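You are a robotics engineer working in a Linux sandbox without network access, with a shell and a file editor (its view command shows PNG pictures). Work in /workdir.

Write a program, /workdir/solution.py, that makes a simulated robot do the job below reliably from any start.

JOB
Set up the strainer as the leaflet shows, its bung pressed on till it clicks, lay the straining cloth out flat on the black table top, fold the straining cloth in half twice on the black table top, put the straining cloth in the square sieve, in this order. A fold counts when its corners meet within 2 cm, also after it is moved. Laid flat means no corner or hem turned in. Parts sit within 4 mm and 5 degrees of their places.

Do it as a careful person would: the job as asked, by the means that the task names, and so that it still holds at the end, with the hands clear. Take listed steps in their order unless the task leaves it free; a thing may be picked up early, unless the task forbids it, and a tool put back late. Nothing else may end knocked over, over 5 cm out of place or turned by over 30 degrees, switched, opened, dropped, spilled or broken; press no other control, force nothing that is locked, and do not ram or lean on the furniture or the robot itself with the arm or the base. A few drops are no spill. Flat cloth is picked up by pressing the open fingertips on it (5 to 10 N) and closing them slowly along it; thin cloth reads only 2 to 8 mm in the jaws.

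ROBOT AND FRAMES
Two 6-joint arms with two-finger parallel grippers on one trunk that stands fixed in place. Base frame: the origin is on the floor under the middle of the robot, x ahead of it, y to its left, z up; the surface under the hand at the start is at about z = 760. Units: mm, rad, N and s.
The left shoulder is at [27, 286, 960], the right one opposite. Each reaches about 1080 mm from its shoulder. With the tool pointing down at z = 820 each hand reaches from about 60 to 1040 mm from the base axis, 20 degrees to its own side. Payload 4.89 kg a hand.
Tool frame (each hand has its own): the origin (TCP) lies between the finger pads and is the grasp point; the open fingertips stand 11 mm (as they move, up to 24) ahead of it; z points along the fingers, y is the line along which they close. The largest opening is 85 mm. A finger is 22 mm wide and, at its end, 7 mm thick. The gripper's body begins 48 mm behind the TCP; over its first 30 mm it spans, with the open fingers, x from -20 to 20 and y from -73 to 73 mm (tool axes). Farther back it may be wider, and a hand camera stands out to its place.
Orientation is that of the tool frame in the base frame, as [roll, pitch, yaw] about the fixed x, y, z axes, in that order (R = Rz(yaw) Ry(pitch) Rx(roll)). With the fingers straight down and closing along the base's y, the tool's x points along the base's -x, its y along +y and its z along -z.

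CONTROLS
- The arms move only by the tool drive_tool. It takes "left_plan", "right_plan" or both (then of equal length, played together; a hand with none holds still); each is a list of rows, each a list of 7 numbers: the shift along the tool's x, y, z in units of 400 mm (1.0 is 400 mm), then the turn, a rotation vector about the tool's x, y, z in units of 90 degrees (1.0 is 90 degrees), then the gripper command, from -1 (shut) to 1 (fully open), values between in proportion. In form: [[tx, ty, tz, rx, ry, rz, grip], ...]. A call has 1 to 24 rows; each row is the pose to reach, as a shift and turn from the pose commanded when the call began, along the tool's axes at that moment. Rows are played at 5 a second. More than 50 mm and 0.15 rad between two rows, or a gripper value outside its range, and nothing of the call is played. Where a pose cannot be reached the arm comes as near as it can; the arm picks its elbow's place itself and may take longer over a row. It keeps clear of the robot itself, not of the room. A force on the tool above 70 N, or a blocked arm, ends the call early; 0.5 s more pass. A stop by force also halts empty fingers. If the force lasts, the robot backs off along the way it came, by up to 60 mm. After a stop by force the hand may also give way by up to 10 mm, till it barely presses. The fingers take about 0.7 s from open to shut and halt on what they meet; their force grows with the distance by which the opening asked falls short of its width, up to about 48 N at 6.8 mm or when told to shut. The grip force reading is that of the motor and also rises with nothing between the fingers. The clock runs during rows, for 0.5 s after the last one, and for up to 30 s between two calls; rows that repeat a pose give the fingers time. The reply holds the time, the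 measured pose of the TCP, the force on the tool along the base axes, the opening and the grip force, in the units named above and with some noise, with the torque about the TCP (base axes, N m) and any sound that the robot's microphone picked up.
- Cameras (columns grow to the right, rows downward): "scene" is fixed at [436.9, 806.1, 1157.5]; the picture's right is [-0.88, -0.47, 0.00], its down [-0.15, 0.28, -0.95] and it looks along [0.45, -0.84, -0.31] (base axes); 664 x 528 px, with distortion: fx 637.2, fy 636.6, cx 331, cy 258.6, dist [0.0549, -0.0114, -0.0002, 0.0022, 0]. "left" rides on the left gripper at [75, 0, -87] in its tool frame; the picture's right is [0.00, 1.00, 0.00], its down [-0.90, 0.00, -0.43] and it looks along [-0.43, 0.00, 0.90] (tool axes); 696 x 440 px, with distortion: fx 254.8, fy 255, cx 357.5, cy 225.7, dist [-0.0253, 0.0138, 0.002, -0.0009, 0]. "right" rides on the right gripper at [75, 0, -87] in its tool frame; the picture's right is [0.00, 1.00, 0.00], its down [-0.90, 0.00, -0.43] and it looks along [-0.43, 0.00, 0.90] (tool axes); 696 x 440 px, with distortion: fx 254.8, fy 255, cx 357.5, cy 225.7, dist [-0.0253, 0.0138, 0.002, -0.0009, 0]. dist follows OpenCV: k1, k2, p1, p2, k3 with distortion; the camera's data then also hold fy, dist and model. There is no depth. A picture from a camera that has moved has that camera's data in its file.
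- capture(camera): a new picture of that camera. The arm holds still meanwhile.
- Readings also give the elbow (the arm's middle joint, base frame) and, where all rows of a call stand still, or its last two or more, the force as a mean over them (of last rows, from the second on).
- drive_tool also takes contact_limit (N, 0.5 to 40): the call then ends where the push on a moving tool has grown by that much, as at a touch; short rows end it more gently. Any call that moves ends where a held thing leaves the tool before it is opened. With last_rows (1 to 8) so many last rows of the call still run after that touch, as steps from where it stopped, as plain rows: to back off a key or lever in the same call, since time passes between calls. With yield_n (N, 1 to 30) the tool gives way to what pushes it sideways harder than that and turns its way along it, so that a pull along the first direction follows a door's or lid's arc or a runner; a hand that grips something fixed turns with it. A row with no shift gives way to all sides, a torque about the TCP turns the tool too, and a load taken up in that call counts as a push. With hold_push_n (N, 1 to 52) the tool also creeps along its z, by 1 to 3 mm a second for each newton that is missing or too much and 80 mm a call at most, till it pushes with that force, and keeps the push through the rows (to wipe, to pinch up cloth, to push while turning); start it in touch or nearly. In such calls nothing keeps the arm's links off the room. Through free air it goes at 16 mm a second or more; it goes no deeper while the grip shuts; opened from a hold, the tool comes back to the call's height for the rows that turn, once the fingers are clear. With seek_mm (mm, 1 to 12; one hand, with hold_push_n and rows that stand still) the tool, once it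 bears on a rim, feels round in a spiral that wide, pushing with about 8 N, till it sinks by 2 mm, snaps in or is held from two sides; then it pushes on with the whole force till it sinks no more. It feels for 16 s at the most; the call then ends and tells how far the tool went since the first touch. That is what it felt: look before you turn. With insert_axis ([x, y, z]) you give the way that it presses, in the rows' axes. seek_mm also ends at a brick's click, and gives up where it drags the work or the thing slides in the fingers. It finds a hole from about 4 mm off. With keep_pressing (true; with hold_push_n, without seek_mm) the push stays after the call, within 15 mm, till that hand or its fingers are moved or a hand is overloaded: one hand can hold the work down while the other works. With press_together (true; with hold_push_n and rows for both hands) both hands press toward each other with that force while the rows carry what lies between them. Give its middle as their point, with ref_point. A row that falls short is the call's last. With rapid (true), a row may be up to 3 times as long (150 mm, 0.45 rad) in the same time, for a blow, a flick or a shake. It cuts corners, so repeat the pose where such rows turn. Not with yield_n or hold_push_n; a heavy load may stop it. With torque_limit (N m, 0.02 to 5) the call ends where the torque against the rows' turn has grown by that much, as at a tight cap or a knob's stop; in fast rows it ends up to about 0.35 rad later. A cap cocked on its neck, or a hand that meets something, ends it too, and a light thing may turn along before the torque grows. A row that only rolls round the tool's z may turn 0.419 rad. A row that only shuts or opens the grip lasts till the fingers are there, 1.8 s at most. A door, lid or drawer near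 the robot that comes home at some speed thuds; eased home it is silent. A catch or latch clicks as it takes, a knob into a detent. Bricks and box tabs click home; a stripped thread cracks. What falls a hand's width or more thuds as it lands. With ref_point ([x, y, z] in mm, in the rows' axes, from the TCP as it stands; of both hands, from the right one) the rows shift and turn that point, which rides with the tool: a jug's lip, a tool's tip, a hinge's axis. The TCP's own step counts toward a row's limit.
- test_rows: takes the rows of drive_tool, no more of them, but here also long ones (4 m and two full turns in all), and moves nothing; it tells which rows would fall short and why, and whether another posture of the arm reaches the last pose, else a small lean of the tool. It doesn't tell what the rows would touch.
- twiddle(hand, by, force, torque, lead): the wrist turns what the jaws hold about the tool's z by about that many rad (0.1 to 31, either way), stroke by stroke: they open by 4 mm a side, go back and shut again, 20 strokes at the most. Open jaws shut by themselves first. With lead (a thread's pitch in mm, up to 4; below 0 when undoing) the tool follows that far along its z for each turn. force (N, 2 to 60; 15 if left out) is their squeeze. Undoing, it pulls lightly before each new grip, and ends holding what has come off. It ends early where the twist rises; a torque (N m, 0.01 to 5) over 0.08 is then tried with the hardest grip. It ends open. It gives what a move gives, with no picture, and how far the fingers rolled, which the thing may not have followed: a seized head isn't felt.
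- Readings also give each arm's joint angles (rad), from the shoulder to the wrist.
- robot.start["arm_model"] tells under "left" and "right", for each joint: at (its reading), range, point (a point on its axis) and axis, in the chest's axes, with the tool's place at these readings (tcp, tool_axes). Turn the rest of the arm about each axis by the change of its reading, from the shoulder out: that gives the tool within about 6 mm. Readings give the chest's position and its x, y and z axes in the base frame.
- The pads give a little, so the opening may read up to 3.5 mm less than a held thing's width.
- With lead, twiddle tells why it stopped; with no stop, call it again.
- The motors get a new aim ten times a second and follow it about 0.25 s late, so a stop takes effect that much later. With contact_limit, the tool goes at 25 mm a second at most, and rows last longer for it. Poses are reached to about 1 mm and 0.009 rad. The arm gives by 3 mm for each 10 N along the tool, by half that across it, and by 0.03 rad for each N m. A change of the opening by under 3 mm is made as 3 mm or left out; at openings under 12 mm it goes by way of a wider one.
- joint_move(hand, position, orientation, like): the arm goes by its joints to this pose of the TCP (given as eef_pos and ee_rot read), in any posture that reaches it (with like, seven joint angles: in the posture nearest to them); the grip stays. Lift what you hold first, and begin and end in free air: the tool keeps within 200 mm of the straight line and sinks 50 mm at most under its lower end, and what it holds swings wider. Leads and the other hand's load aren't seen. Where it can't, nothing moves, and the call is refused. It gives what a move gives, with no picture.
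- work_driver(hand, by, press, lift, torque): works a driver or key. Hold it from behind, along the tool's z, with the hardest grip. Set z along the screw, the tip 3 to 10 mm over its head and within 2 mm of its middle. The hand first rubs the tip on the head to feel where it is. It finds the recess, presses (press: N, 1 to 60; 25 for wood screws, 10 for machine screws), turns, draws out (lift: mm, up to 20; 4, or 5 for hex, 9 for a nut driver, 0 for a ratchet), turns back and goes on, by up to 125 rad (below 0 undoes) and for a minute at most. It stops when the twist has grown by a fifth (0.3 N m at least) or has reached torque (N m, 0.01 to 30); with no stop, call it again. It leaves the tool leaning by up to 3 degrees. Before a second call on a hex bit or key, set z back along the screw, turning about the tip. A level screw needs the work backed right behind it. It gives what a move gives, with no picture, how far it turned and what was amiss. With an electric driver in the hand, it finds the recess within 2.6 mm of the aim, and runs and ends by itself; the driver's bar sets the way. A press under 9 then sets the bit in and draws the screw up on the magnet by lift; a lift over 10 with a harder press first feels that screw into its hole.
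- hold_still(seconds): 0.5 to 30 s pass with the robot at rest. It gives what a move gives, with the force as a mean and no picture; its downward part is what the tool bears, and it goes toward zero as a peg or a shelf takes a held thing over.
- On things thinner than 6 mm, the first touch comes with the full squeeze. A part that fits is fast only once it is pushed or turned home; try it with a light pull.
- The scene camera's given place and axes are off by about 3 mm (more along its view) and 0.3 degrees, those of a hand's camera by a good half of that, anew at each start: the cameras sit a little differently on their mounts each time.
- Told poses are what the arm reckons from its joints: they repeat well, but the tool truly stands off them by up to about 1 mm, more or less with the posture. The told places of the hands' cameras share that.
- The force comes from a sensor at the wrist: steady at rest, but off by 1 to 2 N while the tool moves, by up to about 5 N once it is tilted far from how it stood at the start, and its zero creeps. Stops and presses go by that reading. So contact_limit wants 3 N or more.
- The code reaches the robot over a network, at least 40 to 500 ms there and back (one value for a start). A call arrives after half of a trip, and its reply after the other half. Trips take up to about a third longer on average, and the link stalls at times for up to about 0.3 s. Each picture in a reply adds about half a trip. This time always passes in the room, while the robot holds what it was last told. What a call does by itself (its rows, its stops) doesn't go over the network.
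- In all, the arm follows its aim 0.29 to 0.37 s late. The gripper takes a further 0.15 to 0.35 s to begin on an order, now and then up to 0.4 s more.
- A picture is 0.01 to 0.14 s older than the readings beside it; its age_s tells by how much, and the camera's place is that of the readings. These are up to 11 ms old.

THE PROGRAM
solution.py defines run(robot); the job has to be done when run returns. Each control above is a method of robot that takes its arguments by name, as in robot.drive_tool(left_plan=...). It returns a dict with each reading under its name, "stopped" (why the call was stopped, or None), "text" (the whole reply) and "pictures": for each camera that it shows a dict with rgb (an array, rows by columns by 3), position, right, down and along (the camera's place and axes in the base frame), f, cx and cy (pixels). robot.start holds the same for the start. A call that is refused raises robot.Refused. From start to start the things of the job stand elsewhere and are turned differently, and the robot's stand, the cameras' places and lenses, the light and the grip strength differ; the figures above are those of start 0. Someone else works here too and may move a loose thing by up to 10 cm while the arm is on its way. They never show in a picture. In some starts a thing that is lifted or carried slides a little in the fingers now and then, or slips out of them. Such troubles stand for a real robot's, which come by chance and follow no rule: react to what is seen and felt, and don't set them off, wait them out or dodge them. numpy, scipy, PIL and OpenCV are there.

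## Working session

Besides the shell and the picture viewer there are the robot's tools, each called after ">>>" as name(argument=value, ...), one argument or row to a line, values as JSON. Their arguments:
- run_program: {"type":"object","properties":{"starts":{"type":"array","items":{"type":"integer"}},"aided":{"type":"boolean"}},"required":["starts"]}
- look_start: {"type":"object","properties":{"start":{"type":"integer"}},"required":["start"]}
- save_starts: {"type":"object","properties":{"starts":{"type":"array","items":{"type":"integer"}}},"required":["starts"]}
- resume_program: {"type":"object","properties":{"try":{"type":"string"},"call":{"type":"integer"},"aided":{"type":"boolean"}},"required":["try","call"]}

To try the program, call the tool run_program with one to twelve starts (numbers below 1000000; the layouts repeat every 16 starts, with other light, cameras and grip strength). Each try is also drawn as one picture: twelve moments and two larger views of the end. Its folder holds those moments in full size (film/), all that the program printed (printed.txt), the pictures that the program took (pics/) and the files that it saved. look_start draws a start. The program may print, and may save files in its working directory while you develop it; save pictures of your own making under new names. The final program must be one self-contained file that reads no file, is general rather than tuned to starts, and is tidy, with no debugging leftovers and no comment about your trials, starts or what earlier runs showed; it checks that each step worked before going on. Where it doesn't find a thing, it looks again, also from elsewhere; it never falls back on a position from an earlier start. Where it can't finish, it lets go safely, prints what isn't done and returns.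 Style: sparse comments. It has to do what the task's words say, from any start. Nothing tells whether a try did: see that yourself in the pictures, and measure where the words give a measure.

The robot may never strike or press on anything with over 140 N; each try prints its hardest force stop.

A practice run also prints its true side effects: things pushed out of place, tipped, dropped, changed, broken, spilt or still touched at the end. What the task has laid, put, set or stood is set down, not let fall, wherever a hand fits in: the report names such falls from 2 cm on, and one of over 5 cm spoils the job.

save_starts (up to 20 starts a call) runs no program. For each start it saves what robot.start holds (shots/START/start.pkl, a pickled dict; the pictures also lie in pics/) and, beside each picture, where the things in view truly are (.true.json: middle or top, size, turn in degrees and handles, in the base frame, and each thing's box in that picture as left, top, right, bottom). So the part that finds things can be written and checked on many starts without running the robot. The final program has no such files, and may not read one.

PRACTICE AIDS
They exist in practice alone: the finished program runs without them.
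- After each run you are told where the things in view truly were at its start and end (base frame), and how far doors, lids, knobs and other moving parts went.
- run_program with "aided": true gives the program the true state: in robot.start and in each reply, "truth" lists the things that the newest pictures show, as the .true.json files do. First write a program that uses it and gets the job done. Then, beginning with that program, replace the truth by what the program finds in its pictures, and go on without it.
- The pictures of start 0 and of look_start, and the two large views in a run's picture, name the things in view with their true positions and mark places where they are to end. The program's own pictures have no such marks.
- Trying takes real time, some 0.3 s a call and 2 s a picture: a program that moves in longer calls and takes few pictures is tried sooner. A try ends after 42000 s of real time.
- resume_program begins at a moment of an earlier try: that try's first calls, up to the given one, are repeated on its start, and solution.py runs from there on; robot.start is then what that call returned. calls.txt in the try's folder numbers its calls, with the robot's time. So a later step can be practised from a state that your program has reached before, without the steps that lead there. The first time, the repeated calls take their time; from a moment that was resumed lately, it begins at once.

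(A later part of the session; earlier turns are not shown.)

```bash
cd /workdir; cat dev/h_cloth.py
```

```text
# ---------------------------------------------------------------- the cloth

def on_tips(tip, R, opening=0.0):
    """The tool's position with the lowest edge of its fingertips at the height of tip, about that point."""
    return tip - R[:, 2] * tip_length(opening) + UP * (11 * abs(R[2, 0]) + (8 + opening / 2) * abs(R[2, 1]))


@dataclass
class Spot:
    """Where to pinch. The fingers close across the ridge, and the one on the side of still stays in place."""

    place: np.ndarray
    ridge: np.ndarray
    opening: float
    hem: np.ndarray = None
    still: np.ndarray = None
    cost: float = 0.0
    slant: np.ndarray = (0.0, 0.0, 0.0)
    hand: str = None
    stroke: np.ndarray = (0.0, 0.0, 0.0)


@dataclass
class Runway:
    """Where the cloth's middle is to lie, the direction in which it is drawn there, and the hands' last lean."""

    score: float
    centre: np.ndarray
    way: np.ndarray
    lean: float


class Job(Strainer):
    """Spreads the cloth, folds it twice and lays it in the sieve."""

    def __init__(self, robot):
        super().__init__(robot)
        self.folds = self.setbacks = self.near_misses = self.stalls = 0
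        self.smoothed = self.widest = self.allowance = 0.0
        self.held, self.brushed = [], False
        self.spots, self.stills = {}, {}
        self.crease, self.near_sieve = np.zeros(3), False
        self.rng = np.random.default_rng(0)
        self.cloth = np.array([600.0, 50.0, TABLE])

    # ------------------------------------------------------------ looking

    def outline_in(self, views):
        zones = [self.table.zone(v, ("board",)) for v in views]
        outline = Outline.find(views, zones, [cloth_mask(v, zone) for v, zone in zip(views, zones)], self.cloth)
        if outline is not None:
            self.cloth = at(outline.middle, TABLE)
            self.table.mark("cloth", outline.points, CLOTH_HEAP)
        return outline

    def see_cloth(self):
        """The cloth's outline from above, through both hands' cameras."""
        arms = self.arms
        for attempt in range(4):
            aim = self.cloth
            poses = {h: arms.eye_pose(h, aim + [0, s * 115, 0], 0.0, 440, 95) for h, s in zip(HANDS, (1, -1))}
            poses = {h: pose or arms.home(h) for h, pose in poses.items()}
            arms.move_all({h: arms.route(h, *pose, 85.0) for h, pose in poses.items()})
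            _S["tag"] = "see"
            outline = self.outline_in([arms.look(h) for h in HANDS])
            if outline is None:
                self.cloth = np.array([600.0, 50.0, TABLE])
                self.outline_in(self.overview(self.rng.uniform(-40, 40)))
            elif not outline.cut.any() or norm(self.cloth - aim) < 30 or attempt == 3:
                return outline
        raise Mishap("the cloth can't be seen on the table")

    # ------------------------------------------------------------ moves

    def ground(self, q):
        board = morph(self.table.things["board"][0], cv2.MORPH_DILATE, 8)
        return TABLE + RAIL_HEIGHT * float(self.table.grid.value(board, q)[0])

    def poses_over(self, hand, spot, heights):
        arms, points, narrow = self.arms, gripper_points(spot.opening), gripper_points(20)
        place = spot.place + UP * (self.ground(spot.place) - TABLE)
        for flip, lean in itertools.product((0, np.pi), (0, 0.15, 0.3, -0.15, -0.3)):
            R = turn(spot.slant) @ down(bearing(spot.ridge) + flip, lean)
            p = on_tips(place, R, spot.opening)
            end = on_tips(place + spot.stroke + self.shift(spot, R, spot.opening), R, 20)
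            if all(arms.slack(hand, q, R) > 0 and arms.clearance(q, R, skin, heights) > -1 for q, skin in ((p, points), (end, narrow))):
                strain = abs(wrap(heading_of(R) - arms.azimuth(hand, p, R))) + 3 * abs(lean) + norm((p - arms.base[hand])[:2]) / 50
                yield hand, p, R, spot, spot.cost + strain + 5 * (spot.hand == OTHER[hand])

    def reach_for(self, *plans, hands=HANDS, within=()):
        """Brings the hands over the cloth by the first plan that works. A plan gives each hand some spots to choose from."""
        arms = self.arms
        heights = self.table.heights(("cloth", "board", *within), 8)
        for plan in plans:
            options = [option for order in itertools.permutations(hands, len(plan)) for option in itertools.product(*(
                [pose for spot in spots for pose in self.poses_over(hand, spot, heights)] for hand, spots in zip(order, plan)))]
            crossed = [max(sum(p[1] * (1 if hand == "right" else -1) for hand, p, *_ in option), 0) * (len(plan) - 1) for option in options]
            costs = [sum(cost for *_, cost in option) + over / 10 + self.rng.normal() * self.setbacks for option, over in zip(options, crossed)]
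            for option in (options[k] for k in np.argsort(costs)[:300]):
                poses = {hand: (p, R) for hand, p, R, *_ in option}
                if len(poses) == 1:
                    arms.give_way(OTHER[option[0][0]], option[0][1])
                if arms.gap({hand: (p + self.shift(spot, R, spot.opening), R) for hand, p, R, spot, _ in option}) < ARM_GAP:
                    continue
                ways = {hand: arms.route(hand, p + UP * 60, R, spot.opening) for hand, p, R, spot, _ in option}
                if arms.reaches({hand: way + [(poses[hand][0] + UP * 10,)] for hand, way in ways.items()}):
                    log("plan", [k for k, q in enumerate(plans) if q is plan], [(hand, spot.place[:2].round(), spot.cost) for hand, _, _, spot, _ in option])
                    arms.move_all(ways)
                    self.spots = {hand: spot for hand, _, _, spot, _ in option}
                    self.stills = {hand: R.T @ self.shift(spot, R, 1) for hand, _, R, spot, _ in option}
                    return poses
        raise Mishap("no way to reach the cloth")

    @staticmethod
    def shift(spot, R, closed):
        """How the hand moves while the fingers close by so much."""
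        return np.zeros(3) if spot.still is None else R[:, 1] * np.sign(R[:, 1] @ spot.still) * closed / 2

    def touch(self, poses):
        self.arms.move_all({h: [(p + UP * 14, R)] for h, (p, R) in poses.items()}, 25.0)
        self.arms.move_all({h: [(p - UP * 8, R)] for h, (p, R) in poses.items()}, 4.0, contact_limit=4)

    def press(self, openings, force, **options):
        """Runs each hand's fingers through some openings while their tips bear on the cloth."""
        arms, paths = self.arms, {}
        for hand, steps in openings.items():
            p, R = arms.pos(hand), arms.rot(hand)
            closed = steps[0] - np.r_[steps[0], steps[:-1]]
            # Rows that don't move would each wait for the fingers.
            paths[hand] = [(p + R @ self.stills[hand] * closed[k] + R[:, 0] * 0.3 * (k % 2) * (k < len(steps) - 2), R, opening)
                           for k, opening in enumerate(steps)]
        arms.play(paths, hold_push_n=force, **options)

    def pinch(self, poses):
        arms = self.arms
        self.touch(poses)
        for _ in range(4):
            first = {h: min(self.spots[h].opening, round(arms.width(h) + 2)) for h in poses}
            closing = [85] * 4 + list(np.arange(max(first.values()) - 4, 12.5, -4)) + [0] * 5
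            with suppress(Slipped):
                self.press({h: np.minimum(closing, first[h] * (first[h] > 12)) for h in poses}, 7)
                arms.move_all({h: [(arms.pos(h) + UP * 10,)] for h in poses})
                break
        log("pinched", [(h, arms.width(h)) for h in poses])
        if min(arms.width(h) for h in poses) < PLEAT:
            self.unpinch(poses)
            raise Mishap("the fingers didn't get hold of the cloth")

    def clamp(self, hand, openings):
        arms = self.arms
        p, R = arms.pos(hand), arms.rot(hand)
        arms.play({hand: [(p + R[:, 0] * 0.3 * (k % 2 == 0), R, opening) for k, opening in enumerate(openings)]})

    def check_hold(self, hands):
        if not all(self.arms.holds(h) for h in hands):
            raise Slipped("the cloth isn't in the fingers")

    def unpinch(self, hands, extra=4):
        """Sets a pinch down and opens it along the table, which takes its pleat out."""
        arms = self.arms
        widest = {h: min(max(self.spots[h].opening, 40) + extra, 85) for h in hands}
        opening = np.arange(13, max(widest.values()), 4.0)
        with suppress(Slipped):
            arms.move_all({h: [(on_tips(at(arms.tip(h), TABLE - 12), arms.rot(h)),)] for h in hands}, 4.0, contact_limit=4)
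            self.press({h: np.minimum([0] * 3 + list(opening) + [85] * 3, widest[h]) for h in hands}, 4)
        if min(arms.width(h) for h in hands) < 40:
            arms.play({h: [(arms.pos(h), arms.rot(h), widest[h])] * 3 for h in hands})
        arms.move_all({h: [(arms.pos(h) + UP * 70,)] for h in hands}, 15.0)

    def runways(self, size, lead_in, yaws, near=(520.0, 30.0), leans=(0.0,)):
        """Places for laying down a rectangle, the best first."""
        table, grid = self.table, self.table.grid
        free = table.room(("cloth",)).astype(np.float32)
        tall = table.heights(("cloth", "board"), 10) > TABLE
        unsafe = tall | ~table.top & (grid.xy[..., 0] > table.edge + 20)
        cost = 0.05 * np.linalg.norm(grid.xy - near, axis=2)
        half = norm(size) / 2 + max(lead_in, 50) + grid.step
        window = Grid((-half, -half), (half, half), grid.step)

        def share(mask, ahead, yaw, length, width):
            kernel = window.polygon(square(toward(yaw) * ahead, yaw, length, width))
            return cv2.filter2D(mask.astype(np.float32), -1, kernel / kernel.sum())

        found = []
        for k, yaw in enumerate(yaws):
            body = window.polygon(square((0, 0), yaw, *size)).astype(np.uint8)
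            score = np.minimum(cv2.erode(free, body), 45) - 600 * share(free == 0, 0, yaw, *size) - cost - 2 * k
            score -= 60 * share(unsafe, -(size[0] + lead_in) / 2, yaw, lead_in, size[1])
            score -= 200 * share(tall, size[0] / 2 - 20, yaw, 90, size[1] + 40) + 900 * share(tall, 0, yaw, *size)
            for lean in leans:
                wrists = square(toward(yaw) * (size[0] / 2 - 14 + 266 * np.sin(lean)), yaw, 0, size[1] - (50 if lean else 20))
                room = np.min([np.linalg.norm(grid.xy + w - base[:2], axis=2) for w in wrists[1:3] for base in self.arms.base.values()], 0)
                total = score - 3 * np.maximum(BODY_CLEAR + 12 - room, 0) - 70 * (leans[0] - lean)
                for _ in range(6):
                    cell = np.unravel_index(np.argmax(total), grid.shape)
                    found.append(Runway(total[cell], at(grid.place(cell), TABLE), toward(yaw), lean))
                    total[np.linalg.norm(grid.xy - grid.place(cell), axis=2) < 18] = -np.inf
        return sorted(found, key=lambda runway: -runway.score)

    def apart(self, tips, uprights, lean=0.0):
        """Poses on these fingertips, leaning away from each other by so much."""
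        poses = {}
        for hand in HANDS:
            R = turn(np.cross(UP, unit(at(tips[hand] - tips[OTHER[hand]], 0))) * lean) @ uprights[hand]
            poses[hand] = on_tips(tips[hand], R), R
        return poses

    def spaced(self, stages):
        """Waypoints through stages of (fingertips, rotations), with the least lean that keeps the arms apart."""
        for lean in np.arange(0, 0.65, 0.1):
            poses = [self.apart(*stage, lean) for stage in stages]
            if min(self.arms.gap(pose) for pose in poses) > ARM_GAP:
                break
        return {hand: [pose[hand] for pose in poses] for hand in HANDS}

    def hang_pair(self, start, way, most):
        """Lifts the cloth to hang from both hands at start, taut and across the way. Returns their grips."""
        arms = self.arms
        span = norm(arms.tip("left") - arms.tip("right")) - 8
        middle = (arms.tip("left") + arms.tip("right")) / 2
        line = unit(at(arms.tip("left") - arms.tip("right"), 0))
        across = np.cross(UP, way) * np.sign(np.cross(UP, way)[1])
        swing = wrap(bearing(across) - bearing(line))
        swings = {}
        for h, s in zip(HANDS, (1, -1)):
            now, there = arms.azimuth(h, arms.pos(h), arms.rot(h)), arms.azimuth(h, start + s * across * 100, down())
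            twist = wrap(heading_of(arms.rot(h)) - now) + wrap(now - there)
            swings[h] = np.clip(twist + swing + wrap(bearing(-s * line) - bearing(self.spots[h].hem)), -2.6, 2.6) - twist

        def stage(carried, lifted, turned, span):
            centre = at(middle + (start - middle) * carried, middle[2] + (start[2] - middle[2]) * lifted)
            return ({h: centre + s * turn(UP * swing * turned) @ line * span / 2 for h, s in zip(HANDS, (1, -1))},
                    {h: down(heading_of(arms.rot(h)) + swings[h] * turned) for h in HANDS})

        early = np.interp(middle[0] - start[0], [100, 250], [0, 0.4])
        shares = (early, 0.6, 0), (0.5, 0.8, 0.25), (0.7, 1, 0.5), (0.85, 1, 0.75), (1, 1, 1)
        taut = stage(1, 1, 1, max(most, span + 20))
        ways = self.spaced([stage(*share, span) for share in shares] + [taut])
        arms.move_all({h: way[:-1] for h, way in ways.items()}, 20.0)
        self.check_hold(HANDS)
        if not arms.move_all({h: way[-1:] for h, way in ways.items()}, 3.0, contact_limit=3.5) and most > CLOTH_SIDE:
            raise Slipped("the cloth doesn't come taut between the hands")
        span = norm(arms.tip("left") - arms.tip("right")) - 6
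        log("span", span)
        peek(self, "hang")
        return {h: (s * across * span / 2, taut[1][h]) for h, s in zip(HANDS, (1, -1))}

    @staticmethod
    def swing(hang):
        """Stages (behind its end, height) of a lay that swings the cloth back first, so that no hem is tucked under."""
        back, top = 0.73 * hang + 98, 1.1 * hang + 21
        return [(0.46 * hang + 36, top), (back, top), (back, top), (back - 105, top - 85),
                (0.45 * hang - 30, 0.75 * hang - 68), (0.15 * hang + 12, 0.2 * hang), (0, 5)]

    @staticmethod
    def over_edge(hang, edge):
        """Stages of a lay that draws the cloth in over the table's edge, which lies so far behind its end."""
        return [(edge - 170, hang + 26), (edge + 45, hang + 26), (edge + 45, hang - 80), (edge - 150, 95), (55, 42), (0, 5)]

    def lay(self, grips, runways, lead, stages, first_lean, rapid=True):
        """Lays the hanging cloth on the best runway along which the hands stay clear of things. They end so far beyond its middle."""
        arms = self.arms
        heights = self.table.heights(("cloth",), 6)
        points = {h: np.vstack([gripper_points(0), gripper_points(46) - self.stills[h] * 46]) for h in HANDS}
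        heights[heights <= TABLE] -= 20
        for scale, runway in sorted(itertools.product((1, 0.85, 0.7), runways), key=lambda o: -o[1].score - 250 * o[0]):
            end, steps = runway.centre + runway.way * lead, stages(runway)
            spin = turn(UP * wrap(bearing(runway.way) - bearing(runways[0].way)))
< truncated lines 271-431 >
...d + 4) and area > 0.86 and blunt.max() < 10.5:
            self.smoothed = shortest
            log("ACT smooth")
            return self.smooth(corners)
        k = int(np.argmax(blunt))
        if self.brushed and shortest > 295 and 8 < blunt[k] < 22 and corners[k, 0] < self.cloth[0]:
            self.brushed, self.allowance = False, 2.0
            log("ACT sweep")
            return self.turn_out(corners[k], corners[k - 2], blunt[k])
        found = outline.corners()
        if not found:
            raise Mishap("no corner of the cloth shows")
        if not self.widest - 0.2 < area < self.widest + 0.05:
            self.widest, self.stalls = area, 0
        elif not self.setbacks:
            self.widest, self.stalls = max(self.widest, area), self.stalls + 1
        doubled = self.stalls > 0 and area < 0.7
        for c in found:
            c.quality *= np.exp(self.rng.normal() * 0.15 * (1 + 3 * self.setbacks + min(self.stalls, 4)))
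            if any(norm(c.tip - q[:2]) < 45 for q in self.held):
                c.quality *= 0.3 if doubled else 1 if self.stalls else 2
        self.smoothed, self.allowance, self.brushed = 0.0, 0.0, False

        pair, merit = self.best_pair(outline, found)
        corner, hem = max(((c, outline.hem(c, s)) for c in found for s in (1, -1)),
                          key=lambda o: o[0].quality * min(norm(o[1][-1] - o[0].tip), 240))
        log("corners", [(c.tip.astype(int).tolist(), round(c.quality, 2)) for c in found], merit, norm(hem[-1] - corner.tip))
        plans = []
        if merit > 0.03:
            shallow = doubled and not self.setbacks
            plans.append([self.corner_spots(c, k, HANDS[1 - k], shallow) for k, c in enumerate(pair)])
        if corner.quality > 0.15 and norm(hem[-1] - corner.tip) > 110 + 25 * self.setbacks:
            plans.append(self.hem_spots(corner, hem))
        log("ACT", ("pair" if merit > 0.03 else "hem" if plans else "bulge") + f" st{self.stalls}", len(plans))
        corner = max(found, key=lambda c: (c.quality + 0.02) * norm(c.tip - outline.middle))
        plans += [self.hem_spots(corner, outline.to_bulge(corner, self.rng)) for _ in range(3)]
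        single = [[Spot(at(c.tip, TABLE) + c.inward * 30, c.inward, 40, cost=-5 * c.quality) for c in found]]
        poses = self.reach_for(*([single] if self.stalls % 5 == 4 else plans + [single]))
        self.pinch(poses)
        self.held = []
        if len(poses) == 1:
            return self.draw_out(*poses)
        # Drawn toward the side on which its held hem lies, the cloth keeps the same face up.
        left, right = (self.spots[h].place[:2] for h in HANDS)
        self.lay_sheet(bool(cross(left - right, (left + right) / 2 - outline.points.mean(0)) > 0))

    # ------------------------------------------------------------ folding

    def grip_single(self, a, b):
        d = unit(b - a)
        self.pinch(self.reach_for([[Spot(a + d * 22, d, 38, d)], [Spot(b - d * 22, -d, 38, -d)]]))

    def grip_double(self, a, b):
        """Grips the middles of the first fold, a, and of the hems opposite, b.

        Pinched shut, the hems would slip on each other. So they are pushed up into a loop, which is clamped off the table."""
        arms, d = self.arms, unit(b - a)
        hems = Spot(b - d * 22, -d, 80, -d)
        poses = self.reach_for([[Spot(a + d * 24, d, 50, d)], [hems]])
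        first, second = sorted(HANDS, key=lambda h: self.spots[h] is hems)
        self.touch(poses)
        self.press({first: np.r_[50, 50, np.linspace(50, 13, 12), [0] * 5], second: np.r_[80, 80, np.linspace(80, 24, 14), 24, 24, 24]},
                   7, keep_pressing=True)
        peek(self, "arch")
        with suppress(Slipped):
            arms.move(second, arms.pos(second) + UP * 8.5)
        self.clamp(second, (18, 13, 0, 0))
        log("pinched", [(h, arms.width(h)) for h in (first, second)], peek(self, "clamp"))
        if arms.width(second) < TWO_LAYERS or not arms.holds(first):
            self.unpinch(HANDS)
            raise Mishap("the fingers didn't get hold of both layers")

    def fold(self, corners, k):
        """Takes the cloth by the middles of the side that ends at corner k and the one opposite, and lays it down doubled."""
        arms = self.arms
        a, b = (at((corners[i - 1] + corners[i]) / 2, TABLE) for i in (k, k - 2))
        (self.grip_double if self.folds else self.grip_single)(a, b)
        pleat = 27 if self.folds else 19
        yaws = np.pi + np.radians([0, 10, -10, 20, -20, -30])
        runways = self.runways((CLOTH_SIDE / 2 + 24, norm(b - a)), 60, yaws, (500.0, 60.0), (0.7, 0.55, 0.4, 0.25))
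        best, lead = runways[0], CLOTH_SIDE / 4 - 0.76 * pleat
        stages = self.swing(CLOTH_SIDE / 2 + 6 - pleat)
        grips = self.hang_pair(best.centre + best.way * (lead - stages[0][0]) + UP * stages[0][1], best.way, norm(b - a) - 20)
        self.folds += 1
        self.lay(grips, runways, lead, lambda runway: stages, 0.1)
        arms.play({h: [(arms.pos(h), arms.rot(h), x) for x in (14, 26, 26)] for h in HANDS})
        back = self.crease * (0.9 * pleat + 10)
        arms.move_all({h: [(arms.pos(h) + back + UP * 12,), (arms.pos(h) + back + self.crease * 10 + unit(offset) * 36 + UP * 85, R, 44.0)]
                       for h, (offset, R) in grips.items()}, 12.0)

    # ------------------------------------------------------------ into the sieve

    def sieve_floor(self):
        return self.sieve[:3] - UP * (SIEVE_HEIGHT - SIEVE_WALL)

    def mark_heads(self):
        self.table.mark("heads", square(self.pan, self.pan[2], BAR_LENGTH + 4, 2 * NOTCHES[2] + HEAD_WIDTH + 4), PAN_HEIGHT)

    def check_sieve(self):
        """Follows a shift of the whole strainer, and seats the sieve anew if it has been unseated."""
        before, pose = self.sieve, self.measure_sieve("left", self.sieve)
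        if norm(pose[:3] - before[:3]) > 1.5 or norm(pose[4:6]) > 0.025:
            self.set_pan(self.pan + np.r_[pose[:2] - before[:2], wrap(pose[3] - before[3], np.pi / 2)])
            self.recheck_covered_pan()
            self.table.things.pop("heads")
            self.sieve, self.sighting = None, pose
            self.persist("the sieve", self.fit_sieve_step, 8)
            self.mark_heads()

    def scoop(self, place, inward):
        """A fresh fold stands a little off the table. A slanted finger slides under it, and the jaws shut on its faces.

        The fold is then raised and the fingers slide further in, for the inner layer would drop out of a shallow grip."""
        arms = self.arms
        ridge = np.cross(inward, UP)
        poses = self.reach_for(*([[Spot(place - inward * 6, ridge, 26, slant=ridge * slant)]] for slant in (0.9, 0.75, 0.6)), hands=["left"])
        self.touch(poses)
        arms.move("left", arms.pos("left") + UP * 0.8 + inward * (30 + 3 * self.setbacks), step=4.0)
        arms.play({"left": [(arms.pos("left") + inward * k / 2, arms.rot("left"), w) for k, w in enumerate((20, 14, 0, 0, 0))]})
        log("pinched", arms.width("left"))
        for _ in range(2):
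            if not arms.holds("left"):
                break
            along = arms.rot("left")[:, 2]
            with suppress(Slipped):
                arms.move("left", arms.pos("left") + UP * 17 + inward * 4, step=6.0)
            with suppress(Slipped):
                self.clamp("left", (14, 26, 26))
            arms.move("left", arms.pos("left") - along * 17 / along[2], None, 26.0, step=5.0)
            self.clamp("left", (18, 13, 0, 0))
            log("deeper", arms.width("left"))
            if arms.width("left") > FOUR_LAYERS:
                return
        self.withdraw()
        raise Mishap("the fingers didn't get hold of all layers")

    def withdraw(self):
        """Draws the slanted fingers off a fold, which sinks down behind them."""
        arms = self.arms
        along = arms.rot("left")[:, 2]
        with suppress(Slipped):
            self.clamp("left", (14, 18, 18))
        arms.move("left", arms.pos("left") - along * 36 - unit(at(along, 0)) * 4, None, 18.0, step=6.0)
        arms.move("left", arms.pos("left") + UP * 70, step=12.0)

    def way_into_sieve(self, heading):
        """A direction, near the heading, and poses that draw the hanging cloth in over the rim so that it trails out flat."""
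        arms, options = self.arms, []
        heights = self.table.heights(("cloth", *STRAINER), 25)
        points = np.vstack([gripper_points(30), box_corners((-80, 0, 80), (-25, 25), (170,))])
        stages = [(-180, 220, 0), (-180, 135, 0), (-115, 125, 0), (-75, 98, 0), (-45, 45, 0.25), (-5, 18, 0.45), (59, 9, 0.45)]
        for way in (toward(self.sieve[3] + k * np.pi / 2) for k in range(4)):
            swing, path = wrap(bearing(way) - heading), []
            for along, height, slant in stages:
                R = turn(np.cross(UP, way) * slant) @ down(heading_of(arms.rot("left")) + swing)
                path.append((on_tips(self.sieve_floor() + way * along + UP * height, R), R))
            slack = min(arms.slack("left", *pose) for pose in path)
            clear = min(arms.clearance(*pose, points, heights) for pose in path[:2])
            options.append((min(slack, 50) + min(clear, 0) - 10 * abs(swing), way, path))
        return max(options, key=lambda option: option[0])[1:]

    def put_in_sieve(self, corners):
        k = self.crease_side(corners)
        along = at(unit(corners[k] - corners[k - 1]), 0)
        inward = np.cross(UP, along)
        self.arms.park("right")
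        self.scoop(at((corners[k - 1] + corners[k]) / 2, TABLE) + along * (0, 10, -10)[self.setbacks % 3], inward)
        peek(self, "scooped")
        self.carry_in(inward)

    def carry_in(self, inward):
        arms = self.arms
        self.near_sieve = True
        way, path = self.way_into_sieve(bearing(-inward))
        upright = down(heading_of(arms.rot("left")))
        arms.move("left", on_tips(arms.tip("left") + inward * 85 + UP * 165, upright), upright, step=12.0)
        peek(self, "lifted")
        arms.move_all({"left": [(at(arms.pos("left"), path[0][0][2]),), path[0]]}, 22.0)
        arms.rest(1.0)
        self.check_hold(["left"])
        peek(self, "over")
        arms.move_all({"left": path[1:]}, 10.0)
        self.check_hold(["left"])
        peek(self, "laid")
        self.crease = way
        self.withdraw()

    def outline_in_sieve(self):
        """The outline of whatever cloth shows within the sieve's rim, or None."""
        _S["tag"] = "sieve"
        view = self.arms.inspect("left", self.sieve[:3], bearing(self.sieve[:3] - self.arms.base["left"]), 290, 75)
        rim = np.c_[square(self.sieve, self.sieve[3], SIEVE_SIDE - 4), np.full(4, self.sieve[2])]
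        zone = cv2.fillConvexPoly(np.zeros_like(view.clear), view.project(rim).astype(np.int32), 1) > 0
        pale = morph((view.tint(1) < 0.1) & (view.grey > 0.4 * np.percentile(view.grey[zone], 95)), cv2.MORPH_OPEN, 2)
        return Outline.find([view], [zone], [pale], self.sieve, self.sieve_floor()[2] + 6)

    def take_from_sieve(self, outline):
        offset = (outline.points.mean(0) - self.sieve[:2]) @ turn(UP * self.sieve[3])[:2, :2]
        spot = self.sieve_floor() + turn(UP * self.sieve[3]) @ at(np.clip(offset, -50, 50), 0)
        self.pinch(self.reach_for([[Spot(spot, toward(self.sieve[3]), 56)]], hands=["left"], within=STRAINER))
        self.arms.move("left", self.arms.pos("left") + UP * 330, step=20.0)
        self.put_cloth_down()

    # ------------------------------------------------------------ judging

    def is_flat(self, outline):
        """Whether the outline is the cloth's full square. Each near miss makes the test a little less strict."""
        corners, blunt, stray = outline.quad()
        lack, leeway = CLOTH_SIDE - side_lengths(corners).min(), min(self.near_misses, 2)
        flat = (lack < 8 + leeway and blunt.max() < 7 + leeway + self.allowance and stray < 11
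                and abs(outline.area / CLOTH_SIDE ** 2 - 1.015) < 0.04 and outline.cut.mean() < 0.15)
        self.near_misses += lack < 18 and not flat
        return flat

    def is_folded(self, outline, leeway=0.0):
        """Whether the outline has the size that the folds give. A layer that juts out makes it larger."""
        corners, blunt, stray = outline.quad()
        k = self.crease_side(corners)
        excess = np.roll(side_lengths(corners), 1 - k) - np.array([1 / self.folds, 0.5] * 2) * CLOTH_SIDE
        blunt = np.roll(blunt, 1 - k)
        box = np.array(cv2.minAreaRect(outline.points.astype(np.float32))[1]) - CLOTH_SIDE / 2
        log("box", box.round(1))
        if self.folds == 2 and (box.max() > 10.5 + leeway or box.sum() > 17 + leeway):
            return False
        return (-15 < excess.min() and excess[0::2].max() < 14 and excess[1::2].max() < 7 + 3 * self.folds
                and blunt[:2].max() < 18 and blunt[2:].max() < 12 and stray < 13 and outline.cut.mean() < 0.08)

    def crease_side(self, corners):
        """The last fold runs from corner k - 1 to corner k."""
        return max(range(4), key=lambda k: (corners[k - 1] + corners[k]) @ self.crease[:2])

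    def cloth_step(self):
        if self.near_sieve:
            outline = self.outline_in_sieve()
            if outline is not None:
                log("in sieve", side_lengths(outline.quad()[0]).round(), outline.area / (CLOTH_SIDE / 2) ** 2, outline.cut.mean(), outline.quad()[1:])
                if self.folds == 2 and self.is_folded(outline):
                    return True
                self.folds = 0
                self.take_from_sieve(outline)
            self.near_sieve = False
        outline = self.see_cloth()
        corners, blunt, stray = outline.quad()
        log("quad", corners.round().tolist(), side_lengths(corners).round(), blunt.round(), round(stray, 1), round(outline.area / CLOTH_SIDE ** 2, 3), outline.cut.mean())
        if self.setbacks < 4 and self.is_flat(outline):
            log("ACT fold 1")
            along = np.abs(np.diff(corners, axis=0)[:2, 0])
            self.folds, self.smoothed, self.widest, self.held = 0, 0.0, 0.0, []
            self.fold(corners, 1 + int(along[1] > along[0]))
        elif self.folds == 1 and self.setbacks < 4 and self.is_folded(outline):
            log("ACT fold 2")
            self.fold(corners, self.crease_side(corners))
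            self.check_sieve()
            _S["x"] = corner_views(self)
        elif self.folds == 2 and self.setbacks < 4 and self.is_folded(outline, 3.0):
            log("ACT transfer")
            self.put_in_sieve(corners)
        else:
            self.folds = 0
            self.spread(outline)
        self.setbacks = 0
        return False

    def do_cloth(self):
        self.mark_heads()
        if "cloth" in self.table.things:
            self.cloth = at(self.table.grid.xy[self.table.things["cloth"][0]].mean(0), TABLE)
        self.persist("the cloth", self.cloth_step, CLOTH_ROUNDS)
```

```bash
cd /workdir; sed -n 262,435p dev/h_cloth.py
```

```text
    def lay(self, grips, runways, lead, stages, first_lean, rapid=True):
        """Lays the hanging cloth on the best runway along which the hands stay clear of things. They end so far beyond its middle."""
        arms = self.arms
        heights = self.table.heights(("cloth",), 6)
        points = {h: np.vstack([gripper_points(0), gripper_points(46) - self.stills[h] * 46]) for h in HANDS}
        heights[heights <= TABLE] -= 20
        for scale, runway in sorted(itertools.product((1, 0.85, 0.7), runways), key=lambda o: -o[1].score - 250 * o[0]):
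            end, steps = runway.centre + runway.way * lead, stages(runway)
            spin = turn(UP * wrap(bearing(runway.way) - bearing(runways[0].way)))
            leans = np.interp(range(len(steps)), [2, len(steps) - 1], [first_lean, runway.lean])
            ways = self.spaced([({h: end - runway.way * behind + UP * height + spin @ offset * scale for h, (offset, _) in grips.items()},
                                 {h: turn(np.cross(UP, runway.way) * lean) @ spin @ R for h, (_, R) in grips.items()})
                                for (behind, height), lean in zip(steps, leans)])
            if all(arms.slack(h, p - R @ self.stills[h] * 46, R) > -6 for h, (*_, (p, R)) in ways.items()) and all(
                    arms.clearance(p, R, points[h], heights) > 0 for h, path in arms.rows(ways, 25.0, 1).items() for p, R, _ in path[::-1]):
                break
        else:
            raise Mishap("no room to lay the cloth down")
        log("lay", end[:2].round(), runway.way[:2], scale, round(runways[0].score - runway.score), runway.lean)
        self.cloth, self.crease = runway.centre, runway.way
        arms.move_all({hand: way[:1] for hand, way in ways.items()}, 20.0)
        arms.rest(1.0)
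        self.check_hold(HANDS)
        if rapid:
            arms.play(arms.rows({hand: way[1:-1] for hand, way in ways.items()}, 149.0, 0.44), rapid=True)
        else:
            arms.move_all({hand: way[1:-1] for hand, way in ways.items()}, 16.0)
        arms.move_all({hand: way[-1:] for hand, way in ways.items()}, 12.0)
        self.check_hold(HANDS)

    def draw_out(self, hand):
        """Draws the cloth out long from one hand, which brings a corner out at its far end."""
        arms = self.arms
        arms.move(OTHER[hand], at(arms.pos(OTHER[hand]), max(arms.pos(OTHER[hand])[2], TABLE + 150)), opening=50.0)
        arms.park(OTHER[hand])
        side = 1 if hand == "left" else -1
        runway = self.runways((440, 200), 110, side * np.radians([120, 140, 100, 160, 80, 60]))[0]
        self.cloth, way = runway.centre, runway.way
        end, path = self.cloth + way * 170, []
        for behind, height, lean in ((490, 430, 0.8), (360, 350, 0.8), (32, 26, 0), (0, 6, 0)):
            R = turn(np.cross(UP, way) * lean) @ down(bearing(-way))
            path.append((on_tips(end - way * behind + UP * height, R), R))
        arms.move(hand, at((2 * arms.pos(hand) + path[0][0]) / 3, max(arms.pos(hand)[2], TABLE + 280)), step=25.0)
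        arms.move_all({hand: path[:1]}, 25.0)
        self.check_hold([hand])
        arms.move_all({hand: path[1:]}, 18.0)
        self.unpinch([hand])

    def put_cloth_down(self):
        arms = self.arms
        hands = [h for h in HANDS if arms.holds(h)]
        if len(hands) == 1:
            self.draw_out(hands[0])
        elif hands:
            middle = (arms.tip("left") + arms.tip("right")) / 2
            offsets = {h: at(arms.tip(h) - middle, 0) for h in hands}
            self.cloth = self.runways(2 * np.abs(offsets["left"][:2]) + 160, 10, [0.0], middle[:2])[0].centre
            arms.move_all({h: [(at(arms.pos(h) + self.cloth - middle, arms.pos(h)[2]),),
                               (on_tips(self.cloth + offsets[h] + UP * 20, arms.rot(h)),)] for h in hands}, 20.0)
            self.unpinch(hands)

    def recover(self):
        if self.sieve is not None:
            self.setbacks += 1
            try:
                self.arms.rest()
                self.put_cloth_down()
            except Mishap as mishap:
                print("while setting the cloth down:", mishap)
        super().recover()

    # ------------------------------------------------------------ spreading

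    def corner_spots(self, corner, held, hand, shallow):
        """Pinches at a corner with their ridge along one of its hems, where the cloth folds most readily.

        A shallow pinch takes only the layer that juts out farthest."""
        hem, side = corner.hems[held], corner.hems[1 - held]
        deep = np.interp(corner.quality, [0.1, 0.4], [5, 0]) + min(self.setbacks, 2) * 3
        tip = at(corner.tip, TABLE)
        if shallow:
            return [Spot(tip + hem * 30 + side * 1, side, 36, hem, hem, hand=hand)]
        return [Spot(tip + hem * (25 + deep) + side * (14 + deep), side, 36 + deep, hem, hem, hand=hand),
                Spot(tip + hem * (20 + deep) + side * (25 + deep), hem, 38 + deep, hem, cost=4, hand=hand)]

    def hem_spots(self, corner, hem):
        """Pinches at a corner and near the end of a stretch of the outline that begins there."""
        middle, d = fit_line(hem[-22:-4])
        side = np.array([-d[1], d[0]]) * np.sign(cross(hem[12] - hem[0], corner.inward))
        first = at(corner.tip, TABLE) + corner.inward * 30
        second = at(middle + d * max(0, 150 - norm(middle - corner.tip)) + side * 22, TABLE)
        line = unit(second - first)
        return [[Spot(first, line, 38, line)], [Spot(second, -line, 38, -line)]]

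    def lay_sheet(self, inward):
        """Lays out what both hands have pinched, drawing it toward the robot or away from it."""
        yaws = np.pi * inward + np.radians([0, 8, -8, 16, -16, 25, -25])
        near = (520.0 if inward else self.table.edge + 230, 30.0)
        runways = self.runways((CLOTH_SIDE, CLOTH_SIDE), 80 if inward else 150, yaws, near)
        best, lead, hang = runways[0], CLOTH_SIDE / 2 - 14, CLOTH_SIDE - 18

        def stages(runway):
            return self.swing(hang) if inward else self.over_edge(hang, lead + (runway.centre[0] - self.table.edge) / runway.way[0])

        behind, height = stages(best)[0]
        grips = self.hang_pair(best.centre + best.way * (lead - behind) + UP * height, best.way, 420)
        hang += np.clip(0.4 * (205 - 2 * norm(grips["left"][0])), 0, 50)
        ease = 7 * (np.random.rand() < 0.5)
        self.lay(grips, runways, lead, lambda runway: stages(runway)[:-1] + [(0, 14 if ease else 5)], 0.3 if inward else 0.5, inward)
        arms = self.arms
        outward = {h: unit(at(arms.tip(h) - arms.tip(OTHER[h]), 0)) for h in HANDS}
        self.held, self.brushed = [arms.tip(h) + outward[h] * 30 for h in HANDS], not inward
        _S["tips"] = tip_log(self, f"ease{ease} low")
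        # Set down while the hands come together, the tips that hang from the fingers turn outward.
        if ease:
            arms.move_all({h: [(arms.pos(h) - outward[h] * ease - UP * 11,)] for h in HANDS}, 4.0)
        _S["tips"] = tip_log(self, "down")
        self.unpinch(HANDS, 4 + ease)
        _S["tips"] = tip_log(self, "off")

    def lift_off(self):
        self.arms.move_all({h: [(self.arms.pos(h) + UP * 12,), (self.arms.pos(h) + UP * 50, None, 20.0)] for h in HANDS}, 10.0)

    def smooth(self, corners):
        """Strokes opposite corners apart with the fingertips."""
        arms = self.arms
        for a, b in ((corners[0], corners[2]), (corners[1], corners[3])):
            d = at(unit(b - a), 0)
            pull = np.clip((CLOTH_SIDE * np.sqrt(2) - norm(b - a)) / 2 + 4, 6, 18)
            poses = self.reach_for([[Spot(at(q, TABLE) + e * depth, d, 0.0, cost=depth / 8, stroke=-e * pull) for depth in (32, 55, 80)]
                                    for q, e in ((a, d), (b, -d))])
            self.touch(poses)
            outward = {h: unit(at(arms.pos(h) - arms.pos(OTHER[h]), 0)) for h in HANDS}
            arms.play({h: [(arms.pos(h) + outward[h] * x, arms.rot(h), 0.0) for x in np.r_[0, 0, np.arange(0, pull + 1, 3)]]
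                       for h in HANDS}, hold_push_n=4)
            self.lift_off()

    def turn_out(self, corner, opposite, depth):
        """One hand pins the cloth. The other sweeps just over it, turns back a tip folded in so deep, and pats its crease."""
        arms = self.arms
        d = at(unit(corner - opposite), 0)
        start = Spot(at(corner, TABLE) - d * (2 * depth + 26), np.cross(UP, d), 0.0, stroke=d * (depth + 31))
        pins = [Spot(at(opposite, TABLE) + d * x, ridge, 0.0) for x in (60, 120) for ridge in (d, start.ridge)]
        self.touch(self.reach_for([[start], pins]))
        hand = next(h for h in HANDS if self.spots[h] is start)
        p, pin = arms.pos(hand), arms.pos(OTHER[hand]) - UP * 1.2
        stops = [(p + d * x + UP * z,) for x, z in ((0, 2.5), (depth + 31, 2.5), (depth + 31, -1.5), (depth + 31, -1.5))]
        arms.move_all({hand: stops, OTHER[hand]: [(pin,)] * len(stops)}, 5.0)
        self.lift_off()

    def best_pair(self, outline, corners):
        """The two corners most likely to be the ends of one hem, anticlockwise, and how likely that is.

        A hem from which the cloth can be drawn over the table's edge is preferred, for that brushes out what is tucked under."""
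        def merit(a, b):
            arc, sag = outline.between(a, b)
            shape = np.interp(norm(a.tip - b.tip), [120, 220, 325, 350], [0, 1, 1, 0]) * np.interp(sag, [14, 60], [1, 0.3])
            return shape * np.interp(arc, [180, 275, 298, 335, 380], [0.2, 0.35, 1, 1, 0.4]) * (a.quality + 0.06) * (b.quality + 0.06)

        def preference(pair):
            return merit(*pair) * np.interp(unit(pair[1].tip - pair[0].tip)[1], [-0.6, -0.3], [0.3, 1])

        pair = max(((a, b) for a, b in itertools.permutations(corners, 2) if outline.steps(a, b) > 0), key=preference, default=None)
        return pair, merit(*pair) if pair else 0.0

    def spread(self, outline):
        """One round of work on a cloth that isn't flat yet. Rounds that gain nothing make the next ones try other ways."""
        corners, blunt, _ = outline.quad()
        shortest, area = side_lengths(corners).min(), outline.area / CLOTH_SIDE ** 2
        if shortest > max(272, self.smoothed + 4) and area > 0.86 and blunt.max() < 10.5:
            self.smoothed = shortest
            log("ACT smooth")
            return self.smooth(corners)
        k = int(np.argmax(blunt))
```

```bash
cd /workdir; cat dev/a_head.py dev/e_arms.py
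```

```text
"""Sets up the strainer, then spreads the straining cloth, folds it twice and puts it in the sieve."""
import itertools
from contextlib import suppress
from dataclasses import dataclass

import cv2
import numpy as np
from scipy import ndimage
from scipy.optimize import least_squares
from scipy.spatial.transform import Rotation

TABLE, TABLE_DEPTH = 760.0, 800.0
HANDS = ("left", "right")
OTHER = {"left": "right", "right": "left"}
UP = np.array([0.0, 0.0, 1.0])
ARM_GAP, BODY_CLEAR = 30.0, 272.0
CAMERA_AT = np.array([75.0, 0.0, -87.0])
CAMERA_AXES = np.array([[0.0, 1.0, 0.0], [-0.9026, 0.0, -0.4305], [-0.4305, 0.0, 0.9026]])

PAN_SIDE, PAN_HEIGHT = 221.0, 60.0
NOTCHES, NOTCH_WIDTH, NOTCH_FLOOR = (-70.0, 0.0, 70.0), 13.4, 38.0
NIPPLE_TOP = 19.0
BAR_LENGTH, BAR_WIDTH, BAR_HEIGHT, HEAD_LENGTH, HEAD_WIDTH = 241.0, 11.0, 10.5, 8.0, 20.0
SIEVE_SIDE, SIEVE_HEIGHT, SIEVE_WALL, SIEVE_BITE = 208.0, 36.0, 4.0, 20.0
CLOTH_SIDE, CLOTH_HEAP, CLOTH_ROUNDS = 312.0, 75.0, 60
PLEAT, TWO_LAYERS, FOUR_LAYERS = 1.05, 2.3, 2.7
STRAINER = ("sieve", "pan", "walls", "heads")
BUNG_SIZE, BUNG_SEAT = 24.0, 18.5
BOARD_HEIGHT, RAIL_HEIGHT = 8.0, 16.0
BAR_ON_RAILS = TABLE + RAIL_HEIGHT + BAR_HEIGHT / 2


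class GiveUp(Exception):
    """The job can't go on."""


class Mishap(Exception):
    """A step went wrong; it may be tried again after a new look."""


class PanMoved(Mishap):
    pass


class Slipped(Mishap):
    pass


# ---------------------------------------------------------------- geometry

def wrap(a, period=2 * np.pi):
    return (a + period / 2) % period - period / 2


def unit(v):
    return np.asarray(v, float) / max(np.linalg.norm(v), 1e-9)


def norm(v):
    return float(np.linalg.norm(v))


def bearing(v):
    return float(np.arctan2(v[1], v[0]))


def toward(a):
    return np.array([np.cos(a), np.sin(a), 0.0])


def at(xy, z):
    return np.array([xy[0], xy[1], z], float)


def turn(rotvec):
    return Rotation.from_rotvec(rotvec).as_matrix()


def down(heading=0.0, lean=0.0, roll=0.0):
    """Fingers down with the camera behind them as seen along the heading.

    lean points the fingers along the heading, roll points them to its left."""
    return turn(UP * heading) @ turn([roll, 0, 0]) @ turn([0, -lean, 0]) @ np.diag([-1.0, 1.0, -1.0])


def heading_of(R):
    return bearing(R[:, 1]) - np.pi / 2


def tip_length(opening):
    return float(np.interp(opening, [0, 20, 40, 60, 85], [24.2, 24.2, 22.7, 19.0, 11.0]))


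def square(centre, yaw, side, other=None):
    half = np.array([[1, 1], [-1, 1], [-1, -1], [1, -1]]) * [side / 2, (other or side) / 2]
    return np.asarray(centre, float)[:2] + half @ turn(UP * yaw)[:2, :2].T


def box_corners(x, y, z):
    return np.array([[a, b, c] for a in x for b in y for c in z], float)


# ---------------------------------------------------------------- the arms

def gripper_points(opening):
    """Points on the skin of the gripper and its camera, in the tool's frame."""
    w, tip = opening / 2, tip_length(opening)
    layers = [(tip, 11, w, w + 7), (tip - 22, 12, w, w + 14), (tip - 44, 16, w, w + 26), (tip - 62, 20, 0, max(w + 31, 52))]
    points = [[x, s * y, z] for z, half, inner, outer in layers for s in (-1, 1)
              for x in (-half, 0, half) for y in np.linspace(inner, outer, 3)]
    ring = np.array([toward(a) for a in np.arange(12) * np.pi / 6])
    camera = box_corners((50, 75, 98), (-24, 0, 24), (-72, -115))
    return np.vstack([points, ring * 44 - UP * 75, ring * 46 - UP * 140, ring * 62 - UP * 200, camera])


class Arms:
    def __init__(self, robot, table):
        self.robot, self.table = robot, table
        self.now = robot.start
        self.asked = {h: 85.0 if self.width(h) > 83 else self.width(h) for h in HANDS}
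        self.mount = {h: np.zeros(6) for h in HANDS}
        self.load = {h: np.zeros((0, 3)) for h in HANDS}
        self.sounds = ""
        chest = np.array(robot.start["chest position"], float)
        self.base = {h: chest + robot.start["arm_model"][h]["point"][0] for h in HANDS}

    def pos(self, hand):
        return np.array(self.now[hand + "_eef_pos"], float)

    def rot(self, hand):
        return Rotation.from_euler("xyz", self.now[hand + "_ee_rot"]).as_matrix()

    def width(self, hand):
        return self.now[hand + "_gripper_width"]

    def holds(self, hand):
        squeezes = self.asked[hand] == 0 or self.now[hand + "_grasp_force"] > 8
        return squeezes and self.width(hand) > self.asked[hand] + 0.4

    def tip(self, hand):
        return self.pos(hand) + self.rot(hand)[:, 2] * tip_length(self.width(hand))

    def force(self, hand):
        return np.array(self.now[hand + "_ft_force"], float)

    def torque(self, hand):
        return np.array(self.now[hand + "_wrist_torque"], float)

    def look(self, camera):
        pic = self.robot.capture(camera=camera)["pictures"][camera]
        return View(pic, self.width(camera), self.mount[camera]) if camera in HANDS else View(pic)

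    def rest(self, seconds=0.5):
        self.now = self.robot.hold_still(seconds=seconds)

    def azimuth(self, hand, p, R):
        """The direction of the arm's plane."""
        wrist = p - 242 * R[:, 2] - self.base[hand]
        aside = np.arcsin(min(133 / max(norm(wrist[:2]), 1), 1))
        return bearing(wrist) + (aside if hand == "left" else -aside)

    def slack(self, hand, p, R):
        """How many mm, roughly, the pose lies within the arm's reach; below 0 if outside."""
        wrist = p - 242 * R[:, 2] - self.base[hand]
        azimuth = self.azimuth(hand, p, R)
        out, across = toward(azimuth), toward(azimuth + np.pi / 2)
        elbow_side = wrist - 100 * unit(np.cross(R[:, 2], across))
        span = np.hypot(elbow_side @ out, elbow_side[2])
        twist = abs(wrap(heading_of(R) - azimuth))
        return min(803 - span, span - 200, norm(wrist[:2]) - BODY_CLEAR, 400 * (2.9 - twist))

    def balls(self, hand, p, R):
        """The hand, wrist and forearm as balls: x, y, z and radius."""
        azimuth = self.azimuth(hand, p, R)
        out, across = toward(azimuth), toward(azimuth + np.pi / 2)
        wrist = p - 242 * R[:, 2]
        link = wrist - 104 * unit(np.cross(R[:, 2], across))
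        cuff = link + across * (135 if hand == "left" else -135)
        reach = cuff - self.base[hand]
        rise = np.arctan2(reach[2], reach @ out) + np.arccos(min((norm(reach) ** 2 + 26961) / (850 * norm(reach)), 1))
        elbow = self.base[hand] + 425 * (out * np.cos(rise) + UP * np.sin(rise))
        camera = p + R @ CAMERA_AT
        parts = [(p + R @ [0, 22, 0], p + R @ [0, -22, 0], 14), (p + R @ [0, 48, -55], p + R @ [0, -48, -55], 26),
                 (camera, camera, 24), (p - 95 * R[:, 2], wrist - 20 * R[:, 2], 43),
                 (wrist, link, 45), (link, cuff, 45), (cuff, elbow, 46)]
        return np.vstack([np.linspace(np.r_[a, r], np.r_[b, r], int(norm(b - a) / 25) + 2) for a, b, r in parts])

    def gap(self, poses):
        """The least distance between the arms; a hand without a pose stays where it is."""
        a, b = (self.balls(h, *poses.get(h, (self.pos(h), self.rot(h)))[:2]) for h in HANDS)
        return float((np.linalg.norm(a[:, None, :3] - b[:, :3], axis=2) - a[:, None, 3] - b[:, 3]).min())

    def least_gap(self, paths):
        return min(self.gap(dict(zip(paths, poses))) for poses in zip(*paths.values()))

    def clearance(self, p, R, points, heights):
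        world = p + points @ R.T
        return float((world[:, 2] - self.table.grid.value(heights, world, TABLE)).min())

    def plans(self, paths):
        plans = {}
        for hand, path in paths.items():
            p0, R0, rotvec, rows = self.pos(hand), self.rot(hand), np.zeros(3), []
            for p, R, opening in path:
                short = Rotation.from_matrix(R0.T @ R).as_rotvec()
                rotvec = min((short, short - 2 * np.pi * unit(short)), key=lambda v, last=rotvec: norm(v - last))
                rows.append(np.r_[R0.T @ (p - p0) / 400, rotvec / (np.pi / 2), np.clip(opening / 42.5 - 1, -1, 1)].tolist())
            plans[hand + "_plan"] = rows
        return plans

    def reaches(self, ways):
        """Whether the hands can go through these waypoints together."""
        paths = self.rows(ways, 40.0, 0.16)
        if self.least_gap(paths) < min(ARM_GAP - 6, self.gap({}) - 1):
            return False
        count = max(len(path) for path in paths.values())
        picks = np.unique(np.linspace(0, count - 1, 24).round().astype(int))
        try:
            reply = self.robot.test_rows(**self.plans({h: [path[k] for k in picks] for h, path in paths.items()}))
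        except self.robot.Refused:
            return False
        return "fall short" not in reply["text"]

    def play(self, paths, **options):
        """Runs lists of (position, rotation, opening). True if a touch ended them."""
        count = max(len(path) for path in paths.values())
        for first in range(0, count, 24):
            part = {hand: [path[min(k, len(path) - 1)] for k in range(first, min(first + 24, count))]
                    for hand, path in paths.items()}
            plans = self.plans(part)
            self.asked.update({hand: rows[-1][2] for hand, rows in part.items()})
            try:
                self.now = self.robot.drive_tool(**plans, **options)
            except self.robot.Refused as refusal:
                self.rest()
                raise Mishap(f"a move was refused: {refusal}")
            self.sounds += " ".join(line for line in self.now["text"].splitlines() if line.startswith("heard"))
            why = self.now["stopped"]
            if why and ("as much as was asked" in why or "seek_mm" in options):
                return True
            if why:
                raise (Slipped if "left the tool" in why else Mishap)(why)
            for hand, path in paths.items():
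                goal = path[min(first + 24, len(path)) - 1][0]
                short = any(key.startswith(hand + " hand out of reach") for key in self.now)
                if short and norm(self.pos(hand) - goal) > (10 if first + 24 >= count else 25):
                    raise Mishap(f"the {hand} hand can't get there")
        return False

    def rows(self, ways, step, angle=0.13):
        """Even rows through each hand's waypoints (position, rotation, opening); None keeps a value."""
        paths = {hand: [] for hand in ways}
        last = {hand: (self.pos(hand), self.rot(hand), self.asked[hand]) for hand in ways}
        for stage in zip(*ways.values()):
            legs, count = {}, 1
            for hand, way in zip(ways, stage):
                p0, R0, _ = last[hand]
                way = (*way, None, None)[:3]
                p, R, opening = (old if new is None else new for old, new in zip(last[hand], way))
                p = np.asarray(p, float)
                a0, a1 = self.azimuth(hand, p0, R0), self.azimuth(hand, p, R)
                swing = wrap(heading_of(R) - a1) - wrap(heading_of(R0) - a0) + wrap(a1 - a0)
                tilt = Rotation.from_matrix(R0.T @ turn(-UP * swing) @ R).as_rotvec()
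                legs[hand], last[hand] = (p0, R0, p, swing, tilt, opening), (p, R, opening)
                count = max(count, norm(p - p0) / step, np.hypot(swing, norm(tilt)) / angle)
            count = int(np.ceil(count))
            for hand, (p0, R0, p, swing, tilt, opening) in legs.items():
                paths[hand] += [(p0 + (p - p0) * f, turn(UP * swing * f) @ R0 @ turn(tilt * f), opening)
                                for f in np.arange(1, count + 1) / count]
        return paths

    def move_all(self, ways, step=44.0, **options):
        return self.play(self.rows(ways, step), **options)

    def move(self, hand, p=None, R=None, opening=None, step=44.0, **options):
        return self.move_all({hand: [(p, R, opening)]}, step, **options)

    def settle(self, hand, p, R):
        for _ in range(3):
            if norm(self.pos(hand) - p) < 0.45 and Rotation.from_matrix(R.T @ self.rot(hand)).magnitude() < 0.0025:
                return
            self.move(hand, p, R)

    def jaws(self, hand, opening):
        self.play({hand: [(self.pos(hand), self.rot(hand), opening)] * 3})

    def route(self, hand, p, R, opening=None, margin=18.0):
        """Waypoints up, across at the least height that clears everything, and down."""
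        p0, R0 = self.pos(hand), self.rot(hand)
        opening = self.asked[hand] if opening is None else opening
        points = np.vstack([gripper_points(max(opening, self.width(hand))), self.load[hand]])
        heights = self.table.heights(margin=12)
        level = self.rows({hand: [(at(p, p0[2]), R)]}, 20.0)[hand]
        z = p0[2] + margin - min(self.clearance(q, Q, points, heights) for q, Q, _ in level + [(p0, R0, 0)])
        if z <= min(p0[2], p[2]):
            return [(p0, R0), (p, R, opening), (p,)]
        return [(at(p0, max(z, p0[2])), R0), (at(p, max(z, p[2])), R, opening), (p,)]

    def travel(self, hand, p, R, opening=None, step=44.0):
        self.give_way(OTHER[hand], p)
        self.move_all({hand: self.route(hand, p, R, opening)}, step)
        if norm(self.pos(hand) - p) > 4:
            self.move(hand, p, R, step=step)
        if norm(self.pos(hand) - p) > 8:
            raise Mishap(f"the {hand} hand doesn't get to its place")

    def home(self, hand):
        return at(self.base[hand] + [380, 40 if hand == "left" else -40, 0], TABLE + 270), down()

    def park(self, hand):
        if norm(self.pos(hand) - self.home(hand)[0]) > 20:
            self.move_all({hand: self.route(hand, *self.home(hand), margin=40)})

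    def part(self):
        """Steps the hands away from each other while the arms are close."""
        heights = self.table.heights(("cloth",), 12)
        steps = [40 * unit(step) for step in itertools.product((-1, 0, 1), (-1, 0, 1), (0, 1)) if any(step)]
        for _ in range(8):
            if self.gap({}) > 2 * ARM_GAP:
                return
            poses = [(hand, self.pos(hand) + step, self.rot(hand)) for hand in HANDS for step in steps]
            free = [(hand, p, R) for hand, p, R in poses
                    if self.slack(hand, p, R) > 0 and self.clearance(p, R, gripper_points(self.width(hand)), heights) > 0]
            with suppress(Mishap, ValueError):
                self.move(*max(free, key=lambda pose: self.gap({pose[0]: pose[1:]})), step=15.0)

    def give_way(self, hand, p):
        """Parks an idle hand that is near where the other one is going."""
        side = 1 if hand == "left" else -1
        inner = min(side * self.pos(hand)[1], side * self.base[hand][1])
        if not self.holds(hand) and inner - max(side * p[1], side * self.pos(OTHER[hand])[1]) < 330:
            self.park(hand)

    def eye_pose(self, hand, target, heading, height, ahead, lean=0.0):
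        """A pose with the camera so far over and behind the target, or as near to that as is safe."""
        heights, points = self.table.heights(margin=12), gripper_points(85)
        inward = unit(at(self.base[hand] - target, 0))
        for back in np.arange(0, 260, 15.0):
            R = down(heading, lean)
            p = target + UP * height - toward(heading) * ahead + inward * back - R @ CAMERA_AT
            if self.slack(hand, p, R) > 0 and self.clearance(p, R, points, heights) > 25:
                return p, R
        return None

    def inspect(self, hand, target, heading, height, ahead, opening=85.0):
        for change in (0, 0.5, -0.5, 1.0, -1.0, np.pi):
            pose = self.eye_pose(hand, np.asarray(target, float)[:3], heading + change, height, ahead)
            if pose is not None:
                self.travel(hand, *pose, opening)
                return self.look(hand)
        raise Mishap(f"the {hand} hand can't look there")
```

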